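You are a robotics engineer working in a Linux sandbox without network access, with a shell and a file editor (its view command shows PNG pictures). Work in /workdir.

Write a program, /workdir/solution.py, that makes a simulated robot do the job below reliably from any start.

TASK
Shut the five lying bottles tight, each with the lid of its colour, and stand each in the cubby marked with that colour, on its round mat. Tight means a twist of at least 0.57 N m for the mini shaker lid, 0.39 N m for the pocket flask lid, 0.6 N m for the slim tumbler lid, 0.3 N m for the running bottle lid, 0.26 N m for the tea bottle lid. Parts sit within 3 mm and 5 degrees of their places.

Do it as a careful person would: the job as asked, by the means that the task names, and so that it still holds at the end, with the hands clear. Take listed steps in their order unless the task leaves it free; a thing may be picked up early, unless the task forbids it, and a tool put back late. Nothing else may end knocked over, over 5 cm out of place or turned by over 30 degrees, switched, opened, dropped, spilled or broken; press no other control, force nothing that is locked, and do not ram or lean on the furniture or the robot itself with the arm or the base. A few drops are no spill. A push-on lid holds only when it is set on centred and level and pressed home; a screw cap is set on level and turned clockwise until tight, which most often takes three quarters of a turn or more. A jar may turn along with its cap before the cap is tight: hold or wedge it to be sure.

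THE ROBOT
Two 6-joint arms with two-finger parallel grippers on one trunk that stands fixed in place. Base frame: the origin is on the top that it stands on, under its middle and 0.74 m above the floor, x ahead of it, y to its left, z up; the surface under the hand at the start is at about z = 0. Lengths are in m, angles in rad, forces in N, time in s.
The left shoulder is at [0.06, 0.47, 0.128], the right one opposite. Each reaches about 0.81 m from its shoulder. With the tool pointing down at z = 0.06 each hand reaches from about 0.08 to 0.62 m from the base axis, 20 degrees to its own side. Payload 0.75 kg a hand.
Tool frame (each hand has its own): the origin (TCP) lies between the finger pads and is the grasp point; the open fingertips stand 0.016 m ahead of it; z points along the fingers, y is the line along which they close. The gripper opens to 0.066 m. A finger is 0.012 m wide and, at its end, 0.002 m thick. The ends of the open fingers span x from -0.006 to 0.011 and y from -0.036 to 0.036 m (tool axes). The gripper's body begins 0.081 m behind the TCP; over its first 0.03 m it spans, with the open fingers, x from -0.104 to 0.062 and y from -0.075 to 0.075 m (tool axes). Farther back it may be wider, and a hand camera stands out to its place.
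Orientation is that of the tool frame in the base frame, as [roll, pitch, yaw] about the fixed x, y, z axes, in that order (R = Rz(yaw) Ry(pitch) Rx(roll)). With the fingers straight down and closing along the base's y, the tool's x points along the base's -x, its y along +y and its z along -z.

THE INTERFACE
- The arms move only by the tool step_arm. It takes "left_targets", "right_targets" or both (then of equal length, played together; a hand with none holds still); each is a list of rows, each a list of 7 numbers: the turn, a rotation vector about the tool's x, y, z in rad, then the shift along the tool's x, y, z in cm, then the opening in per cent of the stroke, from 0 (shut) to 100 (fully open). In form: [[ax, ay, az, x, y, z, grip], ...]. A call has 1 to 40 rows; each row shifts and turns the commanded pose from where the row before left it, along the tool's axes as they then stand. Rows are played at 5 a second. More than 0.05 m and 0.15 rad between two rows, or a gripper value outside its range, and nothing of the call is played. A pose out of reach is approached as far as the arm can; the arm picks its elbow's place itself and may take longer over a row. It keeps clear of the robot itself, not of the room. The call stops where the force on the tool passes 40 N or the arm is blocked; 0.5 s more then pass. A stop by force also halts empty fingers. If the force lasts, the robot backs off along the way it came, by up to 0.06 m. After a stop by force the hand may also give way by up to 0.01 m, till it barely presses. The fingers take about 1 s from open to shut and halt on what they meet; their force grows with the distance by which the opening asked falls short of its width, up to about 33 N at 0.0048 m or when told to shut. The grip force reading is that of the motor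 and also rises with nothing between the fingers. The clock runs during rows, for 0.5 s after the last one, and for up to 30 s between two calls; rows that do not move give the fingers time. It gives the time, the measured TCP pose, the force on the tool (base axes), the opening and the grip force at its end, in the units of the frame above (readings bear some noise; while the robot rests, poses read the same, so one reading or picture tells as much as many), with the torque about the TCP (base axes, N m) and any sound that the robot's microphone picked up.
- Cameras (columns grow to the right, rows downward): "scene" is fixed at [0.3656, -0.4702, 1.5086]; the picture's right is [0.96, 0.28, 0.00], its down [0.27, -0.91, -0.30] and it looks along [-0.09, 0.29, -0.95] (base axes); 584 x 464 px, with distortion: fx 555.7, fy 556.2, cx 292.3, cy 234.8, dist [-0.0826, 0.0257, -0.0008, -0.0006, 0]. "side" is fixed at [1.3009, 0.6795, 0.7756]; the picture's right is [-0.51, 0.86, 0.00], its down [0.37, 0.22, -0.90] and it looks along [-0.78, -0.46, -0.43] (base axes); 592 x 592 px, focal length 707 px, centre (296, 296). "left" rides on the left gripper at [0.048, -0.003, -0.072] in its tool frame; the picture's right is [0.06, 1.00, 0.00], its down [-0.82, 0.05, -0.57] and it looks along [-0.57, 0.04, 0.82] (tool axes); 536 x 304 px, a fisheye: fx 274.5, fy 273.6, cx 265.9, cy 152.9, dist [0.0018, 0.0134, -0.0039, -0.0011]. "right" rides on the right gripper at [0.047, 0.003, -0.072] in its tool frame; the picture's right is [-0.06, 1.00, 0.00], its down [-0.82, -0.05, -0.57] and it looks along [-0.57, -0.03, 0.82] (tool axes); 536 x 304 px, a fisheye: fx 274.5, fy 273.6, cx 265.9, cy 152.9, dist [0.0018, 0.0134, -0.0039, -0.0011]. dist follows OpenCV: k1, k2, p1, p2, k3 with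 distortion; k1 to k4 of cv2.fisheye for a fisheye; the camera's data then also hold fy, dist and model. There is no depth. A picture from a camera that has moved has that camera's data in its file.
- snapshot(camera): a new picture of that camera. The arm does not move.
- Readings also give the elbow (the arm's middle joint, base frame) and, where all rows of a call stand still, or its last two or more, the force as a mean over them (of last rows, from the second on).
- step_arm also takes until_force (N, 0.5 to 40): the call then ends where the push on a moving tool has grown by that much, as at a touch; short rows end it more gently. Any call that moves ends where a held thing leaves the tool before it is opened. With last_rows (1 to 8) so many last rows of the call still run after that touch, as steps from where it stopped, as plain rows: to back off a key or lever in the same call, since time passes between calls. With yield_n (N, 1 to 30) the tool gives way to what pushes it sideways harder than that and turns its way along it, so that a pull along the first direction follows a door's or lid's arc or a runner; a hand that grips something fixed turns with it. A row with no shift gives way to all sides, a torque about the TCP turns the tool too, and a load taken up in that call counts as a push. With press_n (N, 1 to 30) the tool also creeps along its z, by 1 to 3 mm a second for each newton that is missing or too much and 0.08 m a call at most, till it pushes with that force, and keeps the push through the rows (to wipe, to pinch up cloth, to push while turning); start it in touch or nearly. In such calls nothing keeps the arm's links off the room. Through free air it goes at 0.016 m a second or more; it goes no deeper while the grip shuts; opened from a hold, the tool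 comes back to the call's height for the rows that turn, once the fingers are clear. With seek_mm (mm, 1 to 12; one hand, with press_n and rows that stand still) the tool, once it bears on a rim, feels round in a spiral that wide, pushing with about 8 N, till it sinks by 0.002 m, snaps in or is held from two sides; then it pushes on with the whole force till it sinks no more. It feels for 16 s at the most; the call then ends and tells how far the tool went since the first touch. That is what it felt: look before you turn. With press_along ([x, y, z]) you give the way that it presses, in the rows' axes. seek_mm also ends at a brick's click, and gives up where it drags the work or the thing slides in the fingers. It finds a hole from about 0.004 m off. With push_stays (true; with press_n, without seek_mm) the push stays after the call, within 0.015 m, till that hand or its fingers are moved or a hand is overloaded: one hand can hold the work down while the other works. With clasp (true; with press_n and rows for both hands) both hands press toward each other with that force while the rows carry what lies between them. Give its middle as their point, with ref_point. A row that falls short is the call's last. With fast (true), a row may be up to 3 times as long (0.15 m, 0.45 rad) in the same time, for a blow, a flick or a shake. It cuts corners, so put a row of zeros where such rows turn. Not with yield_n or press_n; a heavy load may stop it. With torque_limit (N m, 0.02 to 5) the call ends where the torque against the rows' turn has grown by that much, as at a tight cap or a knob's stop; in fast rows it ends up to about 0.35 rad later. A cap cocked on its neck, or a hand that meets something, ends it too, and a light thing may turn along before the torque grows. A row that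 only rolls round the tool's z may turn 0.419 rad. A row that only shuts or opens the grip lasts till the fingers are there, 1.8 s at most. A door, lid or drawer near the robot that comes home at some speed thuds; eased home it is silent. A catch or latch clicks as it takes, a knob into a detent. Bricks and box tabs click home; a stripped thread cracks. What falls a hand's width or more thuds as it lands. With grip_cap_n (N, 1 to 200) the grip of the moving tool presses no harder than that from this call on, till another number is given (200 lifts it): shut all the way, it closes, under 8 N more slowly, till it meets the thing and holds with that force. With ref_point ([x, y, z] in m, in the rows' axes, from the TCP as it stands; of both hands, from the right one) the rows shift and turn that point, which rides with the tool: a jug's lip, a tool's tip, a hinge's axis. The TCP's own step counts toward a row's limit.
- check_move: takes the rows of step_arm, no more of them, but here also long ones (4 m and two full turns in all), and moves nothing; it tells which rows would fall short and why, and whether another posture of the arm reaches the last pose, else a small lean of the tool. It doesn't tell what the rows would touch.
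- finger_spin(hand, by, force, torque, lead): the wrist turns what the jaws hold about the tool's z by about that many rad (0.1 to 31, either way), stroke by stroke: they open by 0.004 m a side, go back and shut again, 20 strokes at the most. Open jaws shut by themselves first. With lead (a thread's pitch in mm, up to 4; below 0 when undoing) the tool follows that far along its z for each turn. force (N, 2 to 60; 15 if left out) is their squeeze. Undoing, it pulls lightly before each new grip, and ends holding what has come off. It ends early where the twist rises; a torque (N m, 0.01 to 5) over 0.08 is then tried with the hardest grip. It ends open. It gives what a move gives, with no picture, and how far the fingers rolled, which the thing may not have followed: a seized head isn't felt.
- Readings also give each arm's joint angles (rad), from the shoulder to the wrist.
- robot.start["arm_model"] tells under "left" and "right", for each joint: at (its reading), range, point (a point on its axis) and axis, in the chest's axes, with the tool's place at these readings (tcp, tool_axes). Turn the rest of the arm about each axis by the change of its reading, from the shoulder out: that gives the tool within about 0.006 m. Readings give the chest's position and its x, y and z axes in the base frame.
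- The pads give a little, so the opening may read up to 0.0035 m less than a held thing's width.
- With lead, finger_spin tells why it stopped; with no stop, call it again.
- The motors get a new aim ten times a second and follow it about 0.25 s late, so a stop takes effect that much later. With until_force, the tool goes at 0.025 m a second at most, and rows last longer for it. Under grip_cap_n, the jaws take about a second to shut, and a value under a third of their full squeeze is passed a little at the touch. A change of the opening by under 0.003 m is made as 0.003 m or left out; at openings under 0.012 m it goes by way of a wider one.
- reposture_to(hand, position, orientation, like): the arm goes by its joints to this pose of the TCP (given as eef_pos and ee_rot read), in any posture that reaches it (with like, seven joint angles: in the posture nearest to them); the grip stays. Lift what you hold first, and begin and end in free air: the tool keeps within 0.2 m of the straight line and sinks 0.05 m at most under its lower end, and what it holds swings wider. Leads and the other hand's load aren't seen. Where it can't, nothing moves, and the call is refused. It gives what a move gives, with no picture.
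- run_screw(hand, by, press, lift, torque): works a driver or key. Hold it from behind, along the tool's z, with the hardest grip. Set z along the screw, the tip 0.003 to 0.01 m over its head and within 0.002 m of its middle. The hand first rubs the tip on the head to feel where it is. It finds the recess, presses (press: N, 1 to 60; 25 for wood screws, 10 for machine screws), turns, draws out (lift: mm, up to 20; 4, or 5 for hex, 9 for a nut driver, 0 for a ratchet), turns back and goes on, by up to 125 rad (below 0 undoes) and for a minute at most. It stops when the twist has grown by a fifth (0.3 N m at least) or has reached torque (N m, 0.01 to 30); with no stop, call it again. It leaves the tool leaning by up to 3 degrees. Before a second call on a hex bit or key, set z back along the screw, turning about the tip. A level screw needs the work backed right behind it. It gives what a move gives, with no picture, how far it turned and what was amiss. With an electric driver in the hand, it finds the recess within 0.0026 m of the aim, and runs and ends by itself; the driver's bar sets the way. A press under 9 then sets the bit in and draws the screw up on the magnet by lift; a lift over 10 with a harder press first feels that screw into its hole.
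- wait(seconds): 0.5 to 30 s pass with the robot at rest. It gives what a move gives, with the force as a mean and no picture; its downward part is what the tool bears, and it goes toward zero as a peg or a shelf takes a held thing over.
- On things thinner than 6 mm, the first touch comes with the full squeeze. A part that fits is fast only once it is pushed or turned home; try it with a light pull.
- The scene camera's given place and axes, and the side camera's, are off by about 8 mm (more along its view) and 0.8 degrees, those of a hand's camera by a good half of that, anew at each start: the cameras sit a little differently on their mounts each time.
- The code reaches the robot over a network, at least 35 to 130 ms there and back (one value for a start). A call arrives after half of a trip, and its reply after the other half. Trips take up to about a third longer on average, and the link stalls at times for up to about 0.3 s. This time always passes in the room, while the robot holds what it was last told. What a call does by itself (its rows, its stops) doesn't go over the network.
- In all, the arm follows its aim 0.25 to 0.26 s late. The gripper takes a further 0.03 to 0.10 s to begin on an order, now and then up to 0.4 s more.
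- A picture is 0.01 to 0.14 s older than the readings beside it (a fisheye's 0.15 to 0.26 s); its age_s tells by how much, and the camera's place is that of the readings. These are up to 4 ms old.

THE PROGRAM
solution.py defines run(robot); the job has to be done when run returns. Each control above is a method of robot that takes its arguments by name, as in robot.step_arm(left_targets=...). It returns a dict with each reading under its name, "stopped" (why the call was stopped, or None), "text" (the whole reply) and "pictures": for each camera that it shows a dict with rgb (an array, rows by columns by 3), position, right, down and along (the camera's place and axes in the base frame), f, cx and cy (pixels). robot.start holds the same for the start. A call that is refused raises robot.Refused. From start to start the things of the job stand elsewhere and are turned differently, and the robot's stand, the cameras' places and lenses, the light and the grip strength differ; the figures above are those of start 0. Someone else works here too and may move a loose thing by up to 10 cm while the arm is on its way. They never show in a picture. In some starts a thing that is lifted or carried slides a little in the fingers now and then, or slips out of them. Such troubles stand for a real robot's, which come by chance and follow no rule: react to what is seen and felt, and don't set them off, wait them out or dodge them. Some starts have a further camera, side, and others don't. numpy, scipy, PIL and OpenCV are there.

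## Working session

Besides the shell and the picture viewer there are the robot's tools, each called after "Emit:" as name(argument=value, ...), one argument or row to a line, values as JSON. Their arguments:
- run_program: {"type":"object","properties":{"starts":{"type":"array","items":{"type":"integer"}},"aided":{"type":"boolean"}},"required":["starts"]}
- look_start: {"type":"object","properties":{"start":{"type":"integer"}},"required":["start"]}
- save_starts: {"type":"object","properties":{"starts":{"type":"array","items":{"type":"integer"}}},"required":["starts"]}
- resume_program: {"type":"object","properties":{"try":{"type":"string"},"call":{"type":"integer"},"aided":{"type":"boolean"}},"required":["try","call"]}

Start 0 reads:
clock: 0.0
left_eef_pos: [0.3007, 0.4709, 0.3242]
left_ee_rot: [-3.14, -0.016, 3.14]
left_contact_force: [-0.4, 0.6, -0.1]
left_ft_torque: [0.04, -0.01, -0.01]
left_width: 0.066
left_gripper_force: 0.1
left_joint angles: [-0.005, -0.332, 0.0, 1.588, 0.002, 1.902, -0.005]
left_elbow: [0.0178, 0.4698, 0.4311]
right_eef_pos: [0.2682, -0.2322, 0.3767]
right_ee_rot: [-3.127, -0.011, -3.14]
right_contact_force: [-0.2, -0.5, 0.6]
right_ft_torque: [-0.02, 0.0, -0.01]
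right_width: 0.066
right_gripper_force: 0.1
right_joint angles: [0.852, -0.002, 0.0, 1.056, 0.0, 2.105, 0.85]
right_elbow: [0.0989, -0.4259, 0.4281]
chest position: [0.0, 0.0002, 0.128]
chest axes: [[1.0, -0.0002, 0.0], [0.0002, 1.0, 0.0], [0.0, 0.0, 1.0]]
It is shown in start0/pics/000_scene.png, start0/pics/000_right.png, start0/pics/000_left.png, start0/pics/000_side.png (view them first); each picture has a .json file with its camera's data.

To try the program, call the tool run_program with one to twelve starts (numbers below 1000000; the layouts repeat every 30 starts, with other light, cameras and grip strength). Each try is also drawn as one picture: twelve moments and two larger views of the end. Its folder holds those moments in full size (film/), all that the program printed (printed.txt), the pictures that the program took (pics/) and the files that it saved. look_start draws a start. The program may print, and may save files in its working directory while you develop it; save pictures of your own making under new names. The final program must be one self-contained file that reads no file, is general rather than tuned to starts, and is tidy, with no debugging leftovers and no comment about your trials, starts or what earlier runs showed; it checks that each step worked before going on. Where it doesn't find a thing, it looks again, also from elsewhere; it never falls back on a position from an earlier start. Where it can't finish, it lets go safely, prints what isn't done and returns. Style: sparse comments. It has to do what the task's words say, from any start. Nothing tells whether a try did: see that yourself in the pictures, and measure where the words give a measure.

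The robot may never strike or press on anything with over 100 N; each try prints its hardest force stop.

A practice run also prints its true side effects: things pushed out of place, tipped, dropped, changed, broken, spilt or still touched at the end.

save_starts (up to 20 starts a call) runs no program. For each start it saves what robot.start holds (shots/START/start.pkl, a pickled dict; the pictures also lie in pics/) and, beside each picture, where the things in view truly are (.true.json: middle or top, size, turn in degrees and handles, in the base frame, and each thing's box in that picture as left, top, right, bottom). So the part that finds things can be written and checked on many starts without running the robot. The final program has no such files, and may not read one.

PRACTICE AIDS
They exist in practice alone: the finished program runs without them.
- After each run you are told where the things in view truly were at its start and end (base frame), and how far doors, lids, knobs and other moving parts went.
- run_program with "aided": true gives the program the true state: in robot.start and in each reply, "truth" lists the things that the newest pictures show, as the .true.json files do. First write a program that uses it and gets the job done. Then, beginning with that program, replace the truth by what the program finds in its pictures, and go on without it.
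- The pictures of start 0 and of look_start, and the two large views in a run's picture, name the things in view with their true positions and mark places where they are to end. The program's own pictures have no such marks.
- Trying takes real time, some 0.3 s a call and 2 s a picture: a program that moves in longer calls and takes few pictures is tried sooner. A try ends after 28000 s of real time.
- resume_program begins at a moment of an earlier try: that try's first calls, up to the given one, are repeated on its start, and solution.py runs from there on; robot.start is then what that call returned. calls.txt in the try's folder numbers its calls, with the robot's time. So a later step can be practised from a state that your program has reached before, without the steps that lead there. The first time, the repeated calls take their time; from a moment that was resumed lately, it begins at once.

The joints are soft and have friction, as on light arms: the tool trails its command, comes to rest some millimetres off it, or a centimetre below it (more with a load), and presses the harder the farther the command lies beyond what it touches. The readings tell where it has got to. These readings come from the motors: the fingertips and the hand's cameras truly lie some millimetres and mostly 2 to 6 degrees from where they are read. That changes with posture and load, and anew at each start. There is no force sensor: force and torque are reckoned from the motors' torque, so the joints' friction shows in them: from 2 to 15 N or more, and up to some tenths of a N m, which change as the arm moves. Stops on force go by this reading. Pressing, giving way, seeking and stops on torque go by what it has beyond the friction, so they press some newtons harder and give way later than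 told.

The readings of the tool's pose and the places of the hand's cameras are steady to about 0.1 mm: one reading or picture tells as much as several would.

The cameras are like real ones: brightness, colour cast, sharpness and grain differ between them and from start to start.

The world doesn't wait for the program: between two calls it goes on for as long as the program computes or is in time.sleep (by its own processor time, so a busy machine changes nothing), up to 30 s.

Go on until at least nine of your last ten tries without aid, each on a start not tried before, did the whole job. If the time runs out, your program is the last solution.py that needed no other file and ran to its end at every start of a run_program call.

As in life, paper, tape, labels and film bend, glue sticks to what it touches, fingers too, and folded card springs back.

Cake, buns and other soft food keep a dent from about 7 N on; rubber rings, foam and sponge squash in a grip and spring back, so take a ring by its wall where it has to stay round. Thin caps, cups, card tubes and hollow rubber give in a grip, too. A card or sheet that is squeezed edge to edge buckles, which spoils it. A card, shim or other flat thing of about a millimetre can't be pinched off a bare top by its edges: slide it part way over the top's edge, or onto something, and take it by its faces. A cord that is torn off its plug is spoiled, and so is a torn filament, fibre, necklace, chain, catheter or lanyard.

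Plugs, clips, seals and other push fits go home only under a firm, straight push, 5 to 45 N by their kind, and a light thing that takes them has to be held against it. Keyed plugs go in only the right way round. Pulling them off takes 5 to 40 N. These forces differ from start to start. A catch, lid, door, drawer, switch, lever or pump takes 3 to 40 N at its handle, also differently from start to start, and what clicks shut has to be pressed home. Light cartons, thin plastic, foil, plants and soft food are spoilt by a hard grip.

```bash
cd /workdir; ls -laR . | head -50; for f in start0/pics/*.json; do echo $f; cat $f; echo; done; nproc; free -g; python3 -c "import cv2, scipy, numpy; print(cv2.__version__, scipy.__version__, numpy.__version__)"; pip list 2>/dev/null | head -80
```

```text
.:
total 16
drwxr-xr-x  4 agent agent 4096 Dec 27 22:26 .
drwxr-xr-x 22 root  root  4096 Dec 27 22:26 ..
drwxr-xr-x  2 agent agent 4096 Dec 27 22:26 pics
drwxr-xr-x  3 agent agent 4096 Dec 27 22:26 start0

./pics:
total 8
drwxr-xr-x 2 agent agent 4096 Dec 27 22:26 .
drwxr-xr-x 4 agent agent 4096 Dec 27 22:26 ..

./start0:
total 12
drwxr-xr-x 3 agent agent 4096 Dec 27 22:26 .
drwxr-xr-x 4 agent agent 4096 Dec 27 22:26 ..
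drwxr-xr-x 2 agent agent 4096 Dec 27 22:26 pics

./start0/pics:
total 1304
drwxr-xr-x 2 agent agent   4096 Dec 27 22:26 .
drwxr-xr-x 3 agent agent   4096 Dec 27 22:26 ..
-rw-r--r-- 1 agent agent    272 Jan  1  1970 000_left.json
-rw-r--r-- 1 agent agent 200633 Jan  1  1970 000_left.png
-rw-r--r-- 1 agent agent    276 Jan  1  1970 000_right.json
-rw-r--r-- 1 agent agent 253421 Jan  1  1970 000_right.png
-rw-r--r-- 1 agent agent    278 Jan  1  1970 000_scene.json
-rw-r--r-- 1 agent agent 418169 Jan  1  1970 000_scene.png
-rw-r--r-- 1 agent agent    197 Jan  1  1970 000_side.json
-rw-r--r-- 1 agent agent 433006 Jan  1  1970 000_side.png
start0/pics/000_left.json
{"position": [0.2536, 0.4686, 0.3966], "right": [-0.0595, 0.9983, 0.0023], "down": [0.8264, 0.048, 0.5611], "along": [0.56, 0.0353, -0.8277], "f": 274.5, "cx": 265.9, "cy": 152.9, "fy": 273.6, "dist": [0.0018, 0.0134, -0.0039, -0.0011], "model": "fisheye", "age_s": 0.201}
start0/pics/000_right.json
{"position": [0.2216, -0.2287, 0.4476], "right": [0.057, 0.9983, -0.0118], "down": [0.8235, -0.0403, 0.5659], "along": [0.5644, -0.042, -0.8244], "f": 274.5, "cx": 265.9, "cy": 152.9, "fy": 273.6, "dist": [0.0018, 0.0134, -0.0039, -0.0011], "model": "fisheye", "age_s": 0.166}
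start0/pics/000_scene.json
{"position": [0.3656, -0.4702, 1.5086], "right": [0.9591, 0.2831, 0.0], "down": [0.2699, -0.9143, -0.3019], "along": [-0.0855, 0.2896, -0.9533], "f": 555.7, "cx": 292.3, "cy": 234.8, "fy": 556.2, "dist": [-0.0826, 0.0257, -0.0008, -0.0006, 0], "model": "radial", "age_s": 0.096}
start0/pics/000_side.json
{"position": [1.3009, 0.6795, 0.7756], "right": [-0.5141, 0.8577, 0.0], "down": [0.3666, 0.2197, -0.904], "along": [-0.7754, -0.4647, -0.4274], "f": 707.2, "cx": 296.0, "cy": 296.0, "age_s": 0.104}
2
               total        used        free      shared  buff/cache   available
Mem:               3           0           3           0           0           3
Swap:              0           0           0
4.12.0 1.16.1 2.3.5
```

View /workdir/start0/pics/000_scene.png

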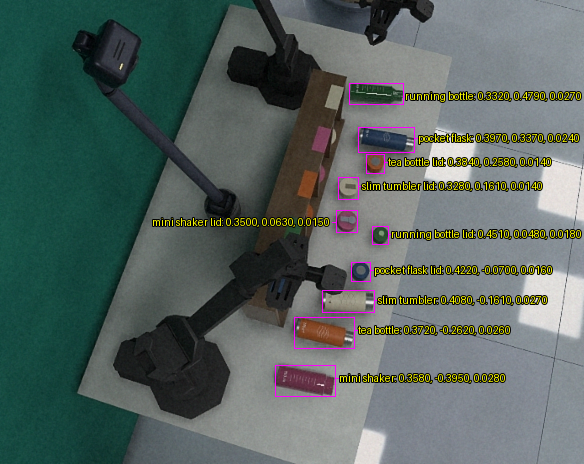

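View /workdir/start0/pics/000_side.png

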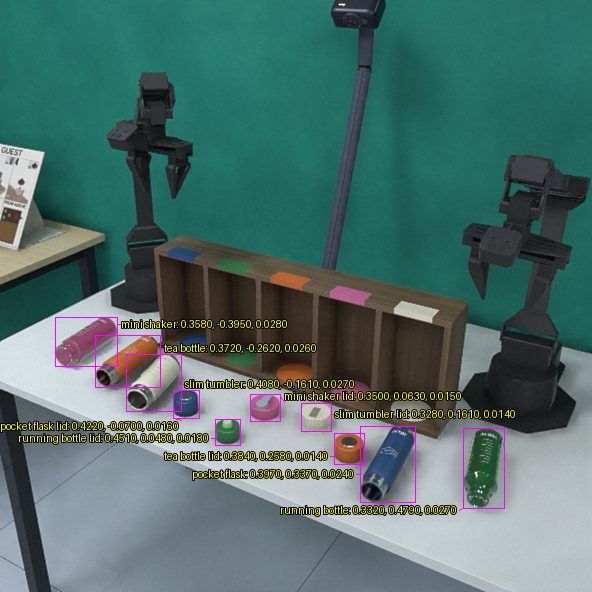

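View /workdir/start0/pics/000_left.png

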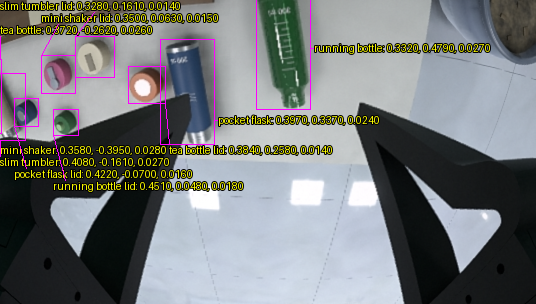

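View /workdir/start0/pics/000_right.png

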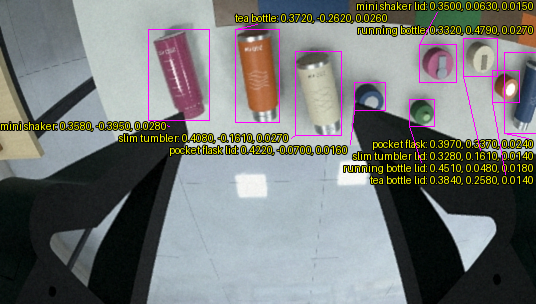

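Emit:
save_starts(
  starts=[0,1,2,3,4,5,6,7,8,9,10,11,12,13,14,15,16,17,18,19],
)

```text
shots/0: start.pkl, pics/000_scene.true.json, pics/000_right.true.json, pics/000_left.true.json, pics/000_side.true.json
shots/1: start.pkl, pics/000_scene.true.json, pics/000_right.true.json, pics/000_left.true.json, pics/000_side.true.json
shots/2: start.pkl, pics/000_scene.true.json, pics/000_right.true.json, pics/000_left.true.json, pics/000_side.true.json
shots/3: start.pkl, pics/000_scene.true.json, pics/000_right.true.json, pics/000_left.true.json, pics/000_side.true.json
shots/4: start.pkl, pics/000_scene.true.json, pics/000_right.true.json, pics/000_left.true.json, pics/000_side.true.json
shots/5: start.pkl, pics/000_scene.true.json, pics/000_right.true.json, pics/000_left.true.json, pics/000_side.true.json
shots/6: start.pkl, pics/000_scene.true.json, pics/000_right.true.json, pics/000_left.true.json, pics/000_side.true.json
shots/7: start.pkl, pics/000_scene.true.json, pics/000_right.true.json, pics/000_left.true.json, pics/000_side.true.json
shots/8: start.pkl, pics/000_scene.true.json, pics/000_right.true.json, pics/000_left.true.json, pics/000_side.true.json
shots/9: start.pkl, pics/000_scene.true.json, pics/000_right.true.json, pics/000_left.true.json, pics/000_side.true.json
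shots/10: start.pkl, pics/000_scene.true.json, pics/000_right.true.json, pics/000_left.true.json, pics/000_side.true.json
shots/11: start.pkl, pics/000_scene.true.json, pics/000_right.true.json, pics/000_left.true.json, pics/000_side.true.json
shots/12: start.pkl, pics/000_scene.true.json, pics/000_right.true.json, pics/000_left.true.json, pics/000_side.true.json
shots/13: start.pkl, pics/000_scene.true.json, pics/000_right.true.json, pics/000_left.true.json, pics/000_side.true.json
shots/14: start.pkl, pics/000_scene.true.json, pics/000_right.true.json, pics/000_left.true.json, pics/000_side.true.json
shots/15: start.pkl, pics/000_scene.true.json, pics/000_right.true.json, pics/000_left.true.json, pics/000_side.true.json
shots/16: start.pkl, pics/000_scene.true.json, pics/000_right.true.json, pics/000_left.true.json, pics/000_side.true.json
shots/17: start.pkl, pics/000_scene.true.json, pics/000_right.true.json, pics/000_left.true.json, pics/000_side.true.json
shots/18: start.pkl, pics/000_scene.true.json, pics/000_right.true.json, pics/000_left.true.json, pics/000_side.true.json
shots/19: start.pkl, pics/000_scene.true.json, pics/000_right.true.json, pics/000_left.true.json, pics/000_side.true.json
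```

```bash
cd /workdir; ls -R shots/0; cat shots/0/pics/000_scene.true.json; echo; python3 -c "
import pickle, pprint
d=pickle.load(open('shots/0/start.pkl','rb'))
for k,v in d.items():
    if k=='pictures':
        for c,p in v.items():
            print(c,{a:(b if a!='rgb' else b.shape) for a,b in p.items()})
    else: print(k,':',v)
"
```

```text
shots/0:
pics
start.pkl

shots/0/pics:
000_left.json
000_left.png
000_left.true.json
000_right.json
000_right.png
000_right.true.json
000_scene.json
000_scene.png
000_scene.true.json
000_side.json
000_side.png
000_side.true.json
{"time_s": 0.0, "things": [{"name": "mini shaker", "centre": [0.358, -0.395, 0.028], "size": [0.056, 0.055, 0.145], "yaw": 95.0, "tilt": 90, "foot_top_z": [0.0, 0.055], "box": [275, 365, 335, 396]}, {"name": "pocket flask", "centre": [0.397, 0.337, 0.024], "size": [0.048, 0.047, 0.158], "yaw": 95.0, "tilt": 90, "foot_top_z": [0.0, 0.047], "box": [358, 127, 414, 152]}, {"name": "slim tumbler", "centre": [0.408, -0.161, 0.027], "size": [0.055, 0.054, 0.135], "yaw": 103.0, "tilt": 90, "foot_top_z": [0.0, 0.054], "box": [322, 290, 374, 312]}, {"name": "running bottle", "centre": [0.332, 0.479, 0.027], "size": [0.054, 0.053, 0.158], "yaw": 101.0, "tilt": 90, "foot_top_z": [0.0, 0.053], "box": [349, 83, 403, 104]}, {"name": "tea bottle", "centre": [0.372, -0.262, 0.026], "size": [0.052, 0.051, 0.15], "yaw": 93.0, "tilt": 90, "foot_top_z": [0.0, 0.051], "box": [294, 317, 354, 348]}, {"name": "mini shaker lid", "centre": [0.35, 0.063, 0.015], "size": [0.057, 0.056, 0.029], "yaw": 98.0, "tilt": 0, "foot_top_z": [0.0, 0.029], "box": [336, 210, 357, 232]}, {"name": "pocket flask lid", "centre": [0.422, -0.07, 0.016], "size": [0.048, 0.047, 0.032], "yaw": 97.0, "tilt": 0, "foot_top_z": [0.0, 0.032], "box": [351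, 262, 370, 281]}, {"name": "slim tumbler lid", "centre": [0.328, 0.161, 0.014], "size": [0.056, 0.055, 0.027], "yaw": 100.0, "tilt": 0, "foot_top_z": [0.0, 0.027], "box": [338, 177, 358, 199]}, {"name": "running bottle lid", "centre": [0.451, 0.048, 0.018], "size": [0.044, 0.043, 0.035], "yaw": 98.0, "tilt": 0, "foot_top_z": [0.0, 0.035], "box": [372, 226, 388, 244]}, {"name": "tea bottle lid", "centre": [0.384, 0.258, 0.014], "size": [0.051, 0.05, 0.028], "yaw": 94.0, "tilt": 0, "foot_top_z": [0.0, 0.028], "box": [366, 154, 384, 173]}]}
stopped : None
text : clock: 0.0
left_eef_pos: [0.3007, 0.4709, 0.3242]
left_ee_rot: [-3.14, -0.016, 3.14]
left_contact_force: [-0.4, 0.6, -0.1]
left_ft_torque: [0.04, -0.01, -0.01]
left_width: 0.066
left_gripper_force: 0.1
left_joint angles: [-0.005, -0.332, 0.0, 1.588, 0.002, 1.902, -0.005]
left_elbow: [0.0178, 0.4698, 0.4311]
right_eef_pos: [0.2682, -0.2322, 0.3767]
right_ee_rot: [-3.127, -0.011, -3.14]
right_contact_force: [-0.2, -0.5, 0.6]
right_ft_torque: [-0.02, 0.0, -0.01]
right_width: 0.066
right_gripper_force: 0.1
right_joint angles: [0.852, -0.002, 0.0, 1.056, 0.0, 2.105, 0.85]
right_elbow: [0.0989, -0.4259, 0.4281]
chest position: [0.0, 0.0002, 0.128]
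chest axes: [[1.0, -0.0002, 0.0], [0.0002, 1.0, 0.0], [0.0, 0.0, 1.0]]
clock : 0.0
left_eef_pos : [0.3007, 0.4709, 0.3242]
left_ee_rot : [-3.14, -0.016, 3.14]
left_contact_force : [-0.4, 0.6, -0.1]
left_ft_torque : [0.04, -0.01, -0.01]
left_width : 0.066
left_gripper_force : 0.1
left_joint angles : [-0.005, -0.332, 0.0, 1.588, 0.002, 1.902, -0.005]
left_elbow : [0.0178, 0.4698, 0.4311]
right_eef_pos : [0.2682, -0.2322, 0.3767]
right_ee_rot : [-3.127, -0.011, -3.14]
right_contact_force : [-0.2, -0.5, 0.6]
right_ft_torque : [-0.02, 0.0, -0.01]
right_width : 0.066
right_gripper_force : 0.1
right_joint angles : [0.852, -0.002, 0.0, 1.056, 0.0, 2.105, 0.85]
right_elbow : [0.0989, -0.4259, 0.4281]
chest position : [0.0, 0.0002, 0.128]
chest axes : [[1.0, -0.0002, 0.0], [0.0002, 1.0, 0.0], [0.0, 0.0, 1.0]]
scene {'position': array([ 0.3656, -0.4702,  1.5086]), 'right': array([0.9591, 0.2831, 0.    ]), 'down': array([ 0.2699, -0.9143, -0.3019]), 'along': array([-0.0855,  0.2896, -0.9533]), 'f': 555.7, 'cx': 292.3, 'cy': 234.8, 'fy': 556.2, 'dist': array([-0.0826,  0.0257, -0.0008, -0.0006,  0.    ]), 'model': 'radial', 'age_s': 0.096, 'rgb': (464, 584, 3)}
right {'position': array([ 0.2216, -0.2287,  0.4476]), 'right': array([ 0.057 ,  0.9983, -0.0118]), 'down': array([ 0.8235, -0.0403,  0.5659]), 'along': array([ 0.5644, -0.042 , -0.8244]), 'f': 274.5, 'cx': 265.9, 'cy': 152.9, 'fy': 273.6, 'dist': array([ 0.0018,  0.0134, -0.0039, -0.0011]), 'model': 'fisheye', 'age_s': 0.166, 'rgb': (304, 536, 3)}
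left {'position': array([0.2536, 0.4686, 0.3966]), 'right': array([-0.0595,  0.9983,  0.0023]), 'down': array([0.8264, 0.048 , 0.5611]), 'along': array([ 0.56  ,  0.0353, -0.8277]), 'f': 274.5, 'cx': 265.9, 'cy': 152.9, 'fy': 273.6, 'dist': array([ 0.0018,  0.0134, -0.0039, -0.0011]), 'model': 'fisheye', 'age_s': 0.201, 'rgb': (304, 536, 3)}
side {'position': array([1.3009, 0.6795, 0.7756]), 'right': array([-0.5141,  0.8577,  0.    ]), 'down': array([ 0.3666,  0.2197, -0.904 ]), 'along': array([-0.7754, -0.4647, -0.4274]), 'f': 707.2, 'cx': 296.0, 'cy': 296.0, 'age_s': 0.104, 'rgb': (592, 592, 3)}
arm_model : {'left': {'at': [-0.00454, -0.33249, 0.0, 1.58895, 0.00087, 1.90206, -0.00593], 'range': [[-3.05433, 3.05433], [-1.81514, 1.22173], [0.0, 0.0], [0.03491, 3.10669], [-3.05433, 3.05433], [-1.8326, 2.19911], [-3.05433, 3.05433]], 'point': [[0.06, 0.47, -0.048], [0.06, 0.47, 0.0], [0.06, 0.47, 0.0], [0.0184, 0.4698, 0.303], [0.2086, 0.4707, 0.3649], [0.3037, 0.4711, 0.3958], [0.3019, 0.471, 0.2911]], 'axis': [[0.0, 0.0, -1.0], [-0.0045, 1.0, 0.0], [0.0, 0.0, 0.0], [-0.0045, 1.0, 0.0], [-0.951, -0.0043, -0.3092], [-0.0043, 1.0, -0.0008], [0.0169, 0.0009, 0.9999]], 'slides': [False, False, False, False, False, False, False], 'tcp': [0.3004, 0.4709, 0.1961], 'tool_axes': [[-0.9999, 0.0009, 0.0161], [0.0009, 1.0, -0.0009], [-0.0161, -0.0009, -0.9999]]}, 'right': {'at': [0.85172, -0.00244, 0.0, 1.0568, 0.00017, 2.10522, 0.8491], 'range': [[-3.05433, 3.05433], [-1.81514, 1.22173], [0.0, 0.0], [0.03491, 3.10669], [-3.05433, 3.05433], [-1.8326, 2.19911], [-3.05433, 3.05433]], 'point': [[0.06, -0.47, -0.048], [0.06, -0.47, 0.0], [0.06, -0.47, 0.0], [0.0987, -0.4257, 0.3002], [0.2133, -0.2949, 0.3989], [0.2706, -0.2295, 0.4483], [0.2693, -0.2309, 0.3436]], 'axis': [[0.0, 0.0, 1.0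], [-0.7524, 0.6587, 0.0], [0.0, 0.0, 0.0], [-0.7524, 0.6587, 0.0], [0.5728, 0.6543, 0.4938], [-0.7524, 0.6587, 0.0002], [-0.012, -0.0134, -0.9998]], 'slides': [False, False, False, False, False, False, False], 'tcp': [0.2683, -0.2321, 0.2486], 'tool_axes': [[-0.9999, -0.0018, 0.0112], [-0.0019, 0.9999, -0.0134], [-0.0112, -0.0134, -0.9998]]}}
```

Emit:
look_start(
  start=1,
)

```text
clock: 0.0
left_eef_pos: [0.2999, 0.4693, 0.3235]
left_ee_rot: [3.14, -0.019, -3.142]
left_contact_force: [0.2, -1.0, 0.4]
left_ft_torque: [0.01, -0.04, -0.01]
left_width: 0.066
left_gripper_force: 0.0
left_joint angles: [0.003, -0.333, 0.0, 1.592, 0.0, 1.902, 0.003]
left_elbow: [0.018, 0.4699, 0.431]
right_eef_pos: [0.2893, -0.3026, 0.3768]
right_ee_rot: [-3.133, -0.014, -3.14]
right_contact_force: [0.6, -0.1, -0.6]
right_ft_torque: [0.0, 0.0, 0.01]
right_width: 0.066
right_gripper_force: 0.0
right_joint angles: [0.63, -0.117, 0.0, 1.189, 0.002, 2.087, 0.628]
right_elbow: [0.079, -0.4561, 0.4331]
chest position: [0.0, -0.0002, 0.1281]
chest axes: [[1.0, -0.0002, 0.0], [0.0002, 1.0, 0.0], [0.0, 0.0, 1.0]]
pictures: runs/002_start1/pics/000_scene.png, runs/002_start1/pics/000_right.png, runs/002_start1/pics/000_left.png, runs/002_start1/pics/000_side.png
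```

Emit:
save_starts(
  starts=[20,21,22,23,24,25,26,27,28,29,30,31,32,33,34,35,36,37,38,39],
)

```text
shots/20: start.pkl, pics/000_scene.true.json, pics/000_right.true.json, pics/000_left.true.json, pics/000_side.true.json
shots/21: start.pkl, pics/000_scene.true.json, pics/000_right.true.json, pics/000_left.true.json, pics/000_side.true.json
shots/22: start.pkl, pics/000_scene.true.json, pics/000_right.true.json, pics/000_left.true.json, pics/000_side.true.json
shots/23: start.pkl, pics/000_scene.true.json, pics/000_right.true.json, pics/000_left.true.json, pics/000_side.true.json
shots/24: start.pkl, pics/000_scene.true.json, pics/000_right.true.json, pics/000_left.true.json, pics/000_side.true.json
shots/25: start.pkl, pics/000_scene.true.json, pics/000_right.true.json, pics/000_left.true.json, pics/000_side.true.json
shots/26: start.pkl, pics/000_scene.true.json, pics/000_right.true.json, pics/000_left.true.json, pics/000_side.true.json
shots/27: start.pkl, pics/000_scene.true.json, pics/000_right.true.json, pics/000_left.true.json, pics/000_side.true.json
shots/28: start.pkl, pics/000_scene.true.json, pics/000_right.true.json, pics/000_left.true.json, pics/000_side.true.json
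shots/29: start.pkl, pics/000_scene.true.json, pics/000_right.true.json, pics/000_left.true.json, pics/000_side.true.json
shots/30: start.pkl, pics/000_scene.true.json, pics/000_right.true.json, pics/000_left.true.json, pics/000_side.true.json
shots/31: start.pkl, pics/000_scene.true.json, pics/000_right.true.json, pics/000_left.true.json, pics/000_side.true.json
shots/32: start.pkl, pics/000_scene.true.json, pics/000_right.true.json, pics/000_left.true.json, pics/000_side.true.json
shots/33: start.pkl, pics/000_scene.true.json, pics/000_right.true.json, pics/000_left.true.json, pics/000_side.true.json
shots/34: start.pkl, pics/000_scene.true.json, pics/000_right.true.json, pics/000_left.true.json, pics/000_side.true.json
shots/35: start.pkl, pics/000_scene.true.json, pics/000_right.true.json, pics/000_left.true.json, pics/000_side.true.json
shots/36: start.pkl, pics/000_scene.true.json, pics/000_right.true.json, pics/000_left.true.json, pics/000_side.true.json
shots/37: start.pkl, pics/000_scene.true.json, pics/000_right.true.json, pics/000_left.true.json, pics/000_side.true.json
shots/38: start.pkl, pics/000_scene.true.json, pics/000_right.true.json, pics/000_left.true.json, pics/000_side.true.json
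shots/39: start.pkl, pics/000_scene.true.json, pics/000_right.true.json, pics/000_left.true.json, pics/000_side.true.json
```

```bash
cd /workdir; cat > dev_truth.py <<'E'
import json,glob,pickle
for s in range(40):
    try: d=pickle.load(open(f'shots/{s}/start.pkl','rb'))
    except: continue
    T={}
    for f in glob.glob(f'shots/{s}/pics/*.true.json'):
        for t in json.load(open(f))['things']: T[t['name']]=t
    print(s, list(d['pictures']), d['pictures']['scene']['position'], d['pictures']['scene']['rgb'].shape, d['left_eef_pos'], d['right_eef_pos'], d['chest position'])
    for n in sorted(T):
        t=T[n]; print('   ',n.ljust(20),t['centre'],t['size'],t['yaw'],t['tilt'])
E
python3 dev_truth.py | head -150
```

```text
0 ['scene', 'right', 'left', 'side'] [ 0.3656 -0.4702  1.5086] (464, 584, 3) [0.3007, 0.4709, 0.3242] [0.2682, -0.2322, 0.3767] [0.0, 0.0002, 0.128]
    mini shaker          [0.358, -0.395, 0.028] [0.056, 0.055, 0.145] 95.0 90
    mini shaker lid      [0.35, 0.063, 0.015] [0.057, 0.056, 0.029] 98.0 0
    pocket flask         [0.397, 0.337, 0.024] [0.048, 0.047, 0.158] 95.0 90
    pocket flask lid     [0.422, -0.07, 0.016] [0.048, 0.047, 0.032] 97.0 0
    running bottle       [0.332, 0.479, 0.027] [0.054, 0.053, 0.158] 101.0 90
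    running bottle lid   [0.451, 0.048, 0.018] [0.044, 0.043, 0.035] 98.0 0
    slim tumbler         [0.408, -0.161, 0.027] [0.055, 0.054, 0.135] 103.0 90
    slim tumbler lid     [0.328, 0.161, 0.014] [0.056, 0.055, 0.027] 100.0 0
    tea bottle           [0.372, -0.262, 0.026] [0.052, 0.051, 0.15] 93.0 90
    tea bottle lid       [0.384, 0.258, 0.014] [0.051, 0.05, 0.028] 94.0 0
1 ['scene', 'right', 'left', 'side'] [0.2657 0.1036 1.2857] (464, 584, 3) [0.2999, 0.4693, 0.3235] [0.2893, -0.3026, 0.3768] [0.0, -0.0002, 0.1281]
    mini shaker          [0.433, -0.413, 0.028] [0.056, 0.055, 0.145] 99.0 90
    mini shaker lid      [0.393, 0.043, 0.015] [0.057, 0.056, 0.029] 102.0 0
    pocket flask         [0.381, 0.29, 0.024] [0.048, 0.047, 0.158] 93.0 90
    pocket flask lid     [0.389, -0.118, 0.016] [0.048, 0.047, 0.032] 95.0 0
    running bottle       [0.301, 0.434, 0.027] [0.054, 0.053, 0.158] 109.0 90
    running bottle lid   [0.478, 0.022, 0.018] [0.044, 0.043, 0.035] 106.0 0
    slim tumbler         [0.412, -0.194, 0.027] [0.055, 0.054, 0.135] 94.0 90
    slim tumbler lid     [0.385, 0.137, 0.014] [0.056, 0.055, 0.027] 91.0 0
    tea bottle           [0.377, -0.298, 0.026] [0.052, 0.051, 0.15] 89.0 90
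    tea bottle lid       [0.426, 0.221, 0.014] [0.051, 0.05, 0.028] 90.0 0
2 ['scene', 'right', 'left', 'side'] [0.5318 0.1678 1.1841] (464, 584, 3) [0.3001, 0.4709, 0.3231] [0.276, -0.315, 0.3774] [-0.0001, 0.0001, 0.1283]
    mini shaker          [0.336, -0.409, 0.028] [0.056, 0.055, 0.145] 77.0 90
    mini shaker lid      [0.469, 0.028, 0.015] [0.057, 0.056, 0.029] 80.0 0
    pocket flask         [0.43, 0.309, 0.024] [0.048, 0.047, 0.158] 84.0 90
    pocket flask lid     [0.375, -0.095, 0.016] [0.048, 0.047, 0.032] 86.0 0
    running bottle       [0.379, 0.4, 0.027] [0.054, 0.053, 0.158] 95.0 90
    running bottle lid   [0.451, -0.042, 0.018] [0.044, 0.043, 0.035] 92.0 0
    slim tumbler         [0.353, -0.227, 0.027] [0.055, 0.054, 0.135] 84.0 90
    slim tumbler lid     [0.38, 0.104, 0.014] [0.056, 0.055, 0.027] 81.0 0
    tea bottle           [0.371, -0.306, 0.026] [0.052, 0.051, 0.15] 88.0 90
    tea bottle lid       [0.429, 0.211, 0.014] [0.051, 0.05, 0.028] 89.0 0
3 ['scene', 'right', 'left', 'side'] [ 0.6165 -0.0025  1.1578] (464, 584, 3) [0.3002, 0.4701, 0.3237] [0.2876, -0.3678, 0.3776] [-0.0, -0.0002, 0.1282]
    mini shaker          [0.305, -0.413, 0.028] [0.056, 0.055, 0.145] 81.0 90
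    mini shaker lid      [0.412, 0.032, 0.015] [0.057, 0.056, 0.029] 84.0 0
    pocket flask         [0.41, 0.28, 0.024] [0.048, 0.047, 0.158] 91.0 90
    pocket flask lid     [0.408, -0.128, 0.016] [0.048, 0.047, 0.032] 93.0 0
    running bottle       [0.289, 0.399, 0.027] [0.054, 0.053, 0.158] 95.0 90
    running bottle lid   [0.361, -0.043, 0.018] [0.044, 0.043, 0.035] 92.0 0
    slim tumbler         [0.395, -0.211, 0.027] [0.055, 0.054, 0.135] 96.0 90
    slim tumbler lid     [0.352, 0.119, 0.014] [0.056, 0.055, 0.027] 93.0 0
    tea bottle           [0.389, -0.31, 0.026] [0.052, 0.051, 0.15] 84.0 90
    tea bottle lid       [0.482, 0.202, 0.014] [0.051, 0.05, 0.028] 85.0 0
4 ['scene', 'right', 'left', 'side'] [0.0674 0.2272 1.2571] (464, 584, 3) [0.2998, 0.4694, 0.324] [0.2791, -0.3128, 0.3771] [-0.0001, 0.0001, 0.128]
    mini shaker          [0.383, -0.379, 0.028] [0.056, 0.055, 0.145] 82.0 90
    mini shaker lid      [0.483, 0.068, 0.015] [0.057, 0.056, 0.029] 85.0 0
    pocket flask         [0.387, 0.357, 0.024] [0.048, 0.047, 0.158] 90.0 90
    pocket flask lid     [0.376, -0.051, 0.016] [0.048, 0.047, 0.032] 92.0 0
    running bottle       [0.405, 0.519, 0.027] [0.054, 0.053, 0.158] 81.0 90
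    running bottle lid   [0.372, 0.072, 0.018] [0.044, 0.043, 0.035] 78.0 0
    slim tumbler         [0.371, -0.183, 0.027] [0.055, 0.054, 0.135] 86.0 90
    slim tumbler lid     [0.386, 0.149, 0.014] [0.056, 0.055, 0.027] 83.0 0
    tea bottle           [0.375, -0.275, 0.026] [0.052, 0.051, 0.15] 85.0 90
    tea bottle lid       [0.462, 0.239, 0.014] [0.051, 0.05, 0.028] 86.0 0
5 ['scene', 'right', 'left', 'side'] [0.3913 0.2626 1.1991] (464, 584, 3) [0.3002, 0.4697, 0.3239] [0.2598, -0.3284, 0.3772] [-0.0001, -0.0, 0.1279]
    mini shaker          [0.339, -0.427, 0.028] [0.056, 0.055, 0.145] 88.0 90
    mini shaker lid      [0.39, 0.027, 0.015] [0.057, 0.056, 0.029] 91.0 0
    pocket flask         [0.399, 0.293, 0.024] [0.048, 0.047, 0.158] 90.0 90
    pocket flask lid     [0.389, -0.114, 0.016] [0.048, 0.047, 0.032] 92.0 0
    running bottle       [0.41, 0.376, 0.027] [0.054, 0.053, 0.158] 92.0 90
    running bottle lid   [0.46, -0.069, 0.018] [0.044, 0.043, 0.035] 89.0 0
    slim tumbler         [0.355, -0.2, 0.027] [0.055, 0.054, 0.135] 83.0 90
    slim tumbler lid     [0.389, 0.13, 0.014] [0.056, 0.055, 0.027] 80.0 0
    tea bottle           [0.416, -0.321, 0.026] [0.052, 0.051, 0.15] 88.0 90
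    tea bottle lid       [0.479, 0.196, 0.014] [0.051, 0.05, 0.028] 89.0 0
6 ['scene', 'right', 'left', 'side'] [ 0.4074 -0.0394  1.248 ] (464, 584, 3) [0.3001, 0.4695, 0.3238] [0.279, -0.3126, 0.3772] [0.0001, 0.0001, 0.128]
    mini shaker          [0.353, -0.421, 0.028] [0.056, 0.055, 0.145] 88.0 90
    mini shaker lid      [0.4, 0.034, 0.015] [0.057, 0.056, 0.029] 91.0 0
    pocket flask         [0.336, 0.293, 0.024] [0.048, 0.047, 0.158] 94.0 90
    pocket flask lid     [0.35, -0.115, 0.016] [0.048, 0.047, 0.032] 96.0 0
    running bottle       [0.32, 0.434, 0.027] [0.054, 0.053, 0.158] 78.0 90
    running bottle lid   [0.265, -0.011, 0.018] [0.044, 0.043, 0.035] 75.0 0
    slim tumbler         [0.313, -0.191, 0.027] [0.055, 0.054, 0.135] 87.0 90
    slim tumbler lid     [0.323, 0.141, 0.014] [0.056, 0.055, 0.027] 84.0 0
    tea bottle           [0.317, -0.298, 0.026] [0.052, 0.051, 0.15] 92.0 90
    tea bottle lid       [0.339, 0.222, 0.014] [0.051, 0.05, 0.028] 93.0 0
7 ['scene', 'right', 'left', 'side'] [0.3662 0.2031 1.2058] (464, 584, 3) [0.3002, 0.4708, 0.3237] [0.265, -0.3248, 0.3772] [0.0002, -0.0001, 0.1279]
    mini shaker          [0.272, -0.411, 0.028] [0.056, 0.055, 0.145] 77.0 90
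    mini shaker lid      [0.408, 0.026, 0.015] [0.057, 0.056, 0.029] 80.0 0
    pocket flask         [0.367, 0.317, 0.024] [0.048, 0.047, 0.158] 86.0 90
    pocket flask lid     [0.328, -0.089, 0.016] [0.048, 0.047, 0.032] 88.0 0
    running bottle       [0.309, 0.437, 0.027] [0.054, 0.053, 0.158] 85.0 90
    running bottle lid   [0.303, -0.011, 0.018] [0.044, 0.043, 0.035] 82.0 0
    slim tumbler         [0.314, -0.211, 0.027] [0.055, 0.054, 0.135] 85.0 90
    slim tumbler lid     [0.336, 0.12, 0.014] [0.056, 0.055, 0.027] 82.0 0
    tea bottle           [0.374, -0.303, 0.026] [0.052, 0.051, 0.15] 101.0 90
    tea bottle lid       [0.318, 0.215, 0.014] [0.051, 0.05, 0.028] 102.0 0
8 ['scene', 'right', 'left', 'side'] [0.3894 0.1261 1.2529] (464, 584, 3) [0.3005, 0.4698, 0.3242] [0.282, -0.3103, 0.3772] [0.0, 0.0, 0.1282]
    mini shaker          [0.325, -0.472, 0.028] [0.056, 0.055, 0.145] 95.0 90
    mini shaker lid      [0.316, -0.014, 0.015] [0.057, 0.056, 0.029] 98.0 0
    pocket flask         [0.37, 0.3, 0.024] [0.048, 0.047, 0.158] 87.0 90
    pocket flask lid     [0.333, -0.106, 0.016] [0.048, 0.047, 0.032] 89.0 0
    running bottle       [0.341, 0.45, 0.027] [0.054, 0.053, 0.158] 101.0 90
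    running bottle lid   [0.461, 0.018, 0.018] [0.044, 0.043, 0.035] 98.0 0
    slim tumbler         [0.426, -0.198, 0.027] [0.055, 0.054, 0.135] 85.0 90
    slim tumbler lid     [0.448, 0.133, 0.014] [0.056, 0.055, 0.027] 82.0 0
    tea bottle           [0.388, -0.302, 0.026] [0.052, 0.051, 0.15] 84.0 90
    tea bottle lid       [0.479, 0.211, 0.014] [0.051, 0.05, 0.028] 85.0 0
9 ['scene', 'right', 'left', 'side'] [0.0993 0.3048 1.2434] (464, 584, 3) [0.3002, 0.4686, 0.3242] [0.2842, -0.2112, 0.3767] [-0.0001, 0.0001, 0.128]
    mini shaker          [0.431, -0.362, 0.028] [0.056, 0.055, 0.145] 93.0 90
    mini shaker lid      [0.439, 0.096, 0.015] [0.057, 0.056, 0.029] 96.0 0
    pocket flask         [0.392, 0.345, 0.024] [0.048, 0.047, 0.158] 81.0 90
    pocket flask lid     [0.314, -0.055, 0.016] [0.048, 0.047, 0.032] 83.0 0
    running bottle       [0.329, 0.492, 0.027] [0.054, 0.053, 0.158] 87.0 90
    running bottle lid   [0.342, 0.044, 0.018] [0.044, 0.043, 0.035] 84.0 0
    slim tumbler         [0.429, -0.134, 0.027] [0.055, 0.054, 0.135] 99.0 90
    slim tumbler lid     [0.371, 0.193, 0.014] [0.056, 0.055, 0.027] 96.0 0
    tea bottle           [0.402, -0.263, 0.026] [0.052, 0.051, 0.15] 87.0 90
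    tea bottle lid       [0.474, 0.253, 0.014] [0.051, 0.05, 0.028] 88.0 0
10 ['scene', 'right', 'left', 'side'] [0.2977 0.277  1.1825] (464, 584, 3) [0.3003, 0.4695, 0.3241] [0.2932, -0.2989, 0.3769] [0.0001, 0.0, 0.1281]
    mini shaker          [0.277, -0.398, 0.028] [0.056, 0.055, 0.145] 86.0 90
    mini shaker lid      [0.347, 0.055, 0.015] [0.057, 0.056, 0.029] 89.0 0
    pocket flask         [0.406, 0.313, 0.024] [0.048, 0.047, 0.158] 85.0 90
    pocket flask lid     [0.359, -0.092, 0.016] [0.048, 0.047, 0.032] 87.0 0
    running bottle       [0.37, 0.428, 0.027] [0.054, 0.053, 0.158] 87.0 90
    running bottle lid   [0.384, -0.02, 0.018] [0.044, 0.043, 0.035] 84.0 0
    slim tumbler         [0.393, -0.194, 0.027] [0.055, 0.054, 0.135] 98.0 90
    slim tumbler lid     [0.341, 0.135, 0.014] [0.056, 0.055, 0.027] 95.0 0
    tea bottle           [0.422, -0.32, 0.026] [0.052, 0.051, 0.15] 92.0 90
    tea bottle lid       [0.443, 0.201, 0.014] [0.051, 0.05, 0.028] 93.0 0
11 ['scene', 'right', 'left', 'side'] [ 0.1413 -0.1583  1.1788] (464, 584, 3) [0.3002, 0.4695, 0.3236] [0.2904, -0.3023, 0.3777] [-0.0001, -0.0, 0.1279]
    mini shaker          [0.266, -0.346, 0.028] [0.056, 0.055, 0.145] 82.0 90
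    mini shaker lid      [0.366, 0.1, 0.015] [0.057, 0.056, 0.029] 85.0 0
    pocket flask         [0.412, 0.339, 0.024] [0.048, 0.047, 0.158] 92.0 90
    pocket flask lid     [0.417, -0.069, 0.016] [0.048, 0.047, 0.032] 94.0 0
    running bottle       [0.349, 0.464, 0.027] [0.054, 0.053, 0.158] 93.0 90
    running bottle lid   [0.409, 0.02, 0.018] [0.044, 0.043, 0.035] 90.0 0
    slim tumbler         [0.438, -0.147, 0.027] [0.055, 0.054, 0.135] 88.0 90
    slim tumbler lid     [0.442, 0.185, 0.014] [0.056, 0.055, 0.027] 85.0 0
    tea bottle           [0.368, -0.253, 0.026] [0.052, 0.051, 0.15] 85.0 90
    tea bottle lid       [0.456, 0.261, 0.014] [0.051, 0.05, 0.028] 86.0 0
12 ['scene', 'right', 'left', 'side'] [0.3392 0.282  1.1849] (464, 584, 3) [0.3003, 0.4711, 0.3235] [0.284, -0.3084, 0.4002] [-0.0001, -0.0, 0.1281]
    mini shaker          [0.295, -0.416, 0.028] [0.056, 0.055, 0.145] 85.0 90
    mini shaker lid      [0.371, 0.036, 0.015] [0.057, 0.056, 0.029] 88.0 0
    pocket flask         [0.392, 0.289, 0.024] [0.048, 0.047, 0.158] 93.0 90
    pocket flask lid     [0.404, -0.119, 0.016] [0.048, 0.047, 0.032] 95.0 0
    running bottle       [0.435, 0.399, 0.027] [0.054, 0.053, 0.158] 87.0 90
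    running bottle lid   [0.448, -0.049, 0.018] [0.044, 0.043, 0.035] 84.0 0
    slim tumbler         [0.403, -0.211, 0.027] [0.055, 0.054, 0.135] 87.0 90
    slim tumbler lid     [0.415, 0.121, 0.014] [0.056, 0.055, 0.027] 84.0 0
    tea bottle           [0.431, -0.311, 0.026] [0.052, 0.051, 0.15] 93.0 90
    tea bottle lid       [0.445, 0.209, 0.014] [0.051, 0.05, 0.028] 94.0 0
13 ['scene', 'right', 'left', 'side'] [0.2152 0.13   1.2761] (464, 584, 3) [0.3004, 0.4708, 0.3247] [0.2934, -0.3637, 0.3776] [0.0001, -0.0001, 0.128]
    mini shaker          [0.426, -0.436, 0.028] [0.056, 0.055, 0.145] 88.0 90
    mini shaker lid      [0.477, 0.018, 0.015] [0.057, 0.056, 0.029] 91.0 0
    pocket flask         [0.412, 0.283, 0.024] [0.048, 0.047, 0.158] 86.0 90
    pocket flask lid     [0.375, -0.123, 0.016] [0.048, 0.047, 0.032] 88.0 0
    running bottle       [0.299, 0.386, 0.027] [0.054, 0.053, 0.158] 96.0 90
    running bottle lid   [0.382, -0.054, 0.018] [0.044, 0.043, 0.035] 93.0 0Traceback (most recent call last):
  File "/workdir/dev_truth.py", line 10, in <module>
    t=T[n]; print('   ',n.ljust(20),t['centre'],t['size'],t['yaw'],t['tilt'])
            ~~~~~^^^^^^^^^^^^^^^^^^^^^^^^^^^^^^^^^^^^^^^^^^^^^^^^^^^^^^^^^^^^
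BrokenPipeError: [Errno 32] Broken pipe
```

```bash
cd /workdir; cat > dev_truth.py <<'E'
import json,glob,pickle,numpy as np
A={}
for s in range(40):
    try: d=pickle.load(open(f'shots/{s}/start.pkl','rb'))
    except: continue
    T={}
    for f in glob.glob(f'shots/{s}/pics/*.true.json'):
        for t in json.load(open(f))['things']: T[t['name']]=t
    p=d['pictures']
    print(s, 'side' in p and p['side']['position'], p['scene']['position'], p['scene']['rgb'].shape, p['scene']['f'],p['left']['f'], len(T))
    for n,t in T.items(): A.setdefault(n,[]).append(t['centre']+t['size']+[t['yaw']])
np.set_printoptions(precision=3,suppress=True,linewidth=200)
for n in sorted(A):
    a=np.array(A[n]); print(n.ljust(20),a.min(0),a.max(0))
E
python3 dev_truth.py
python3 - <<'E'
from PIL import Image
import pickle
for k in range(2):
    W=Image.new('RGB',(584*3,464*3))
    for i in range(9):
        d=pickle.load(open(f'/workdir/shots/{k*9+i+1}/start.pkl','rb'))
        W.paste(Image.fromarray(d['pictures']['scene']['rgb']),((i%3)*584,(i//3)*464))
    W.save(f'/workdir/pics/m_scene{k}.png')
E
```

```text
0 [1.3009 0.6795 0.7756] [ 0.3656 -0.4702  1.5086] (464, 584, 3) 555.7 274.5 10
1 [1.089  0.519  0.5197] [0.2657 0.1036 1.2857] (464, 584, 3) 433.5 274.5 10
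2 [ 0.2039 -0.9338  0.5229] [0.5318 0.1678 1.1841] (464, 584, 3) 467.5 274.5 10
3 [1.2328 0.8141 0.5773] [ 0.6165 -0.0025  1.1578] (464, 584, 3) 443.2 274.5 10
4 [ 1.0825 -0.3682  0.62  ] [0.0674 0.2272 1.2571] (464, 584, 3) 534.0 274.5 10
5 [ 0.3612 -0.9528  0.4284] [0.3913 0.2626 1.1991] (464, 584, 3) 432.8 274.5 10
6 [ 1.0991 -0.0715  0.6571] [ 0.4074 -0.0394  1.248 ] (464, 584, 3) 511.8 274.5 10
7 [0.9475 0.5837 0.4586] [0.3662 0.2031 1.2058] (464, 584, 3) 420.6 274.5 10
8 [0.9172 0.6584 0.5885] [0.3894 0.1261 1.2529] (464, 584, 3) 412.9 274.5 10
9 [ 1.0781 -0.3772  0.6106] [0.0993 0.3048 1.2434] (464, 584, 3) 470.6 274.5 10
10 [0.651  0.8587 0.432 ] [0.2977 0.277  1.1825] (464, 584, 3) 410.1 274.5 10
11 [0.7688 0.7828 0.5285] [ 0.1413 -0.1583  1.1788] (464, 584, 3) 430.2 274.5 10
12 [ 0.4629 -0.9165  0.4065] [0.3392 0.282  1.1849] (464, 584, 3) 406.9 274.5 10
13 [1.1118 0.3887 0.6093] [0.2152 0.13   1.2761] (464, 584, 3) 410.8 274.5 10
14 [0.962  0.5328 0.682 ] [ 0.3973 -0.0571  1.2756] (464, 584, 3) 492.4 274.5 10
15 [0.8118 0.7364 0.5665] [0.0505 0.1629 1.244 ] (464, 584, 3) 512.3 274.5 10
16 [1.1224 0.2057 0.6641] [0.1146 0.2895 1.2072] (464, 584, 3) 495.3 274.5 10
17 [0.8604 0.7676 0.4547] [ 0.2957 -0.1182  1.2437] (464, 584, 3) 459.2 274.5 10
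18 [0.952  0.6331 0.4602] [0.0698 0.0557 1.2226] (464, 584, 3) 474.8 274.5 10
19 [0.8512 0.7294 0.4877] [0.3579 0.0602 1.2331] (464, 584, 3) 451.7 274.5 10
20 [ 0.1442 -0.9973  0.5417] [0.0423 0.3593 1.2299] (464, 584, 3) 455.9 274.5 10
21 [ 1.1797 -0.1063  0.6066] [0.3044 0.4796 1.198 ] (464, 584, 3) 396.0 274.5 10
22 [0.6314 0.8716 0.4534] [ 0.0897 -0.0222  1.2476] (464, 584, 3) 433.0 274.5 10
23 [0.8047 0.7573 0.5538] [ 0.3975 -0.0083  1.2473] (464, 584, 3) 509.7 274.5 10
24 [0.999  1.0369 0.6349] [0.5228 0.1044 1.2097] (464, 584, 3) 486.3 274.5 10
25 [1.0931 0.4498 0.4935] [0.2236 0.1429 1.251 ] (464, 584, 3) 449.0 274.5 10
26 [ 0.624  -0.8787  0.5171] [0.6147 0.1422 1.2104] (464, 584, 3) 465.9 274.5 10
27 [ 0.7186 -0.788   0.6109] [ 0.4935 -0.3767  1.5289] (464, 584, 3) 548.4 274.5 10
28 [0.9665 0.5815 0.551 ] [0.2194 0.1996 1.2221] (464, 584, 3) 435.8 274.5 10
29 [1.1713 0.1639 0.6021] [0.0419 0.2421 1.2228] (464, 584, 3) 424.3 274.5 10
30 [1.3092 0.6448 0.7993] [0.1224 0.1113 1.2624] (464, 584, 3) 571.1 274.5 10
31 [ 1.1788 -0.1716  0.6137] [0.3037 0.1849 1.2736] (464, 584, 3) 435.1 274.5 10
32 [ 0.2654 -0.9442  0.4814] [ 0.5427 -0.1127  1.1867] (464, 584, 3) 488.3 274.5 10
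33 [1.065  0.4561 0.4923] [0.3476 0.2704 1.1929] (464, 584, 3) 450.9 274.5 10
34 [ 1.0908 -0.4072  0.5404] [0.4294 0.257  1.2476] (464, 584, 3) 402.7 274.5 10
35 [1.1896 0.7929 0.7506] [0.4831 0.1994 1.1945] (464, 584, 3) 447.1 274.5 10
36 [0.6227 0.8239 0.6645] [0.024  0.1427 1.2579] (464, 584, 3) 493.8 274.5 10
37 [0.655  0.7725 0.6492] [-0.0838  0.2755  1.1672] (464, 584, 3) 478.3 274.5 10
38 [0.8398 0.7756 0.4485] [0.7671 0.067  1.5127] (464, 584, 3) 571.1 274.5 10
39 [ 0.7405 -0.7802  0.5042] [ 0.6073 -0.0603  1.2013] (464, 584, 3) 440.7 274.5 10
mini shaker          [ 0.266 -0.484  0.028  0.056  0.055  0.145 77.   ] [  0.433  -0.346   0.028   0.056   0.055   0.145 104.   ]
mini shaker lid      [ 0.271 -0.027  0.015  0.057  0.056  0.029 80.   ] [  0.483   0.1     0.015   0.057   0.056   0.029 107.   ]
pocket flask         [ 0.316  0.278  0.024  0.048  0.047  0.158 76.   ] [ 0.431  0.366  0.024  0.048  0.047  0.158 95.   ]
pocket flask lid     [ 0.3   -0.13   0.016  0.048  0.047  0.032 78.   ] [ 0.422 -0.039  0.016  0.048  0.047  0.032 97.   ]
running bottle       [ 0.289  0.376  0.027  0.054  0.053  0.158 78.   ] [  0.435   0.529   0.027   0.054   0.053   0.158 109.   ]
running bottle lid   [ 0.265 -0.069  0.018  0.044  0.043  0.035 75.   ] [  0.478   0.098   0.018   0.044   0.043   0.035 106.   ]
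slim tumbler         [ 0.299 -0.227  0.027  0.055  0.054  0.135 82.   ] [  0.445  -0.134   0.027   0.055   0.054   0.135 103.   ]
slim tumbler lid     [ 0.268  0.104  0.014  0.056  0.055  0.027 79.   ] [  0.448   0.193   0.014   0.056   0.055   0.027 100.   ]
tea bottle           [ 0.313 -0.334  0.026  0.052  0.051  0.15  84.   ] [  0.433  -0.249   0.026   0.052   0.051   0.15  101.   ]
tea bottle lid       [ 0.308  0.186  0.014  0.051  0.05   0.028 85.   ] [  0.482   0.269   0.014   0.051   0.05    0.028 102.   ]
```

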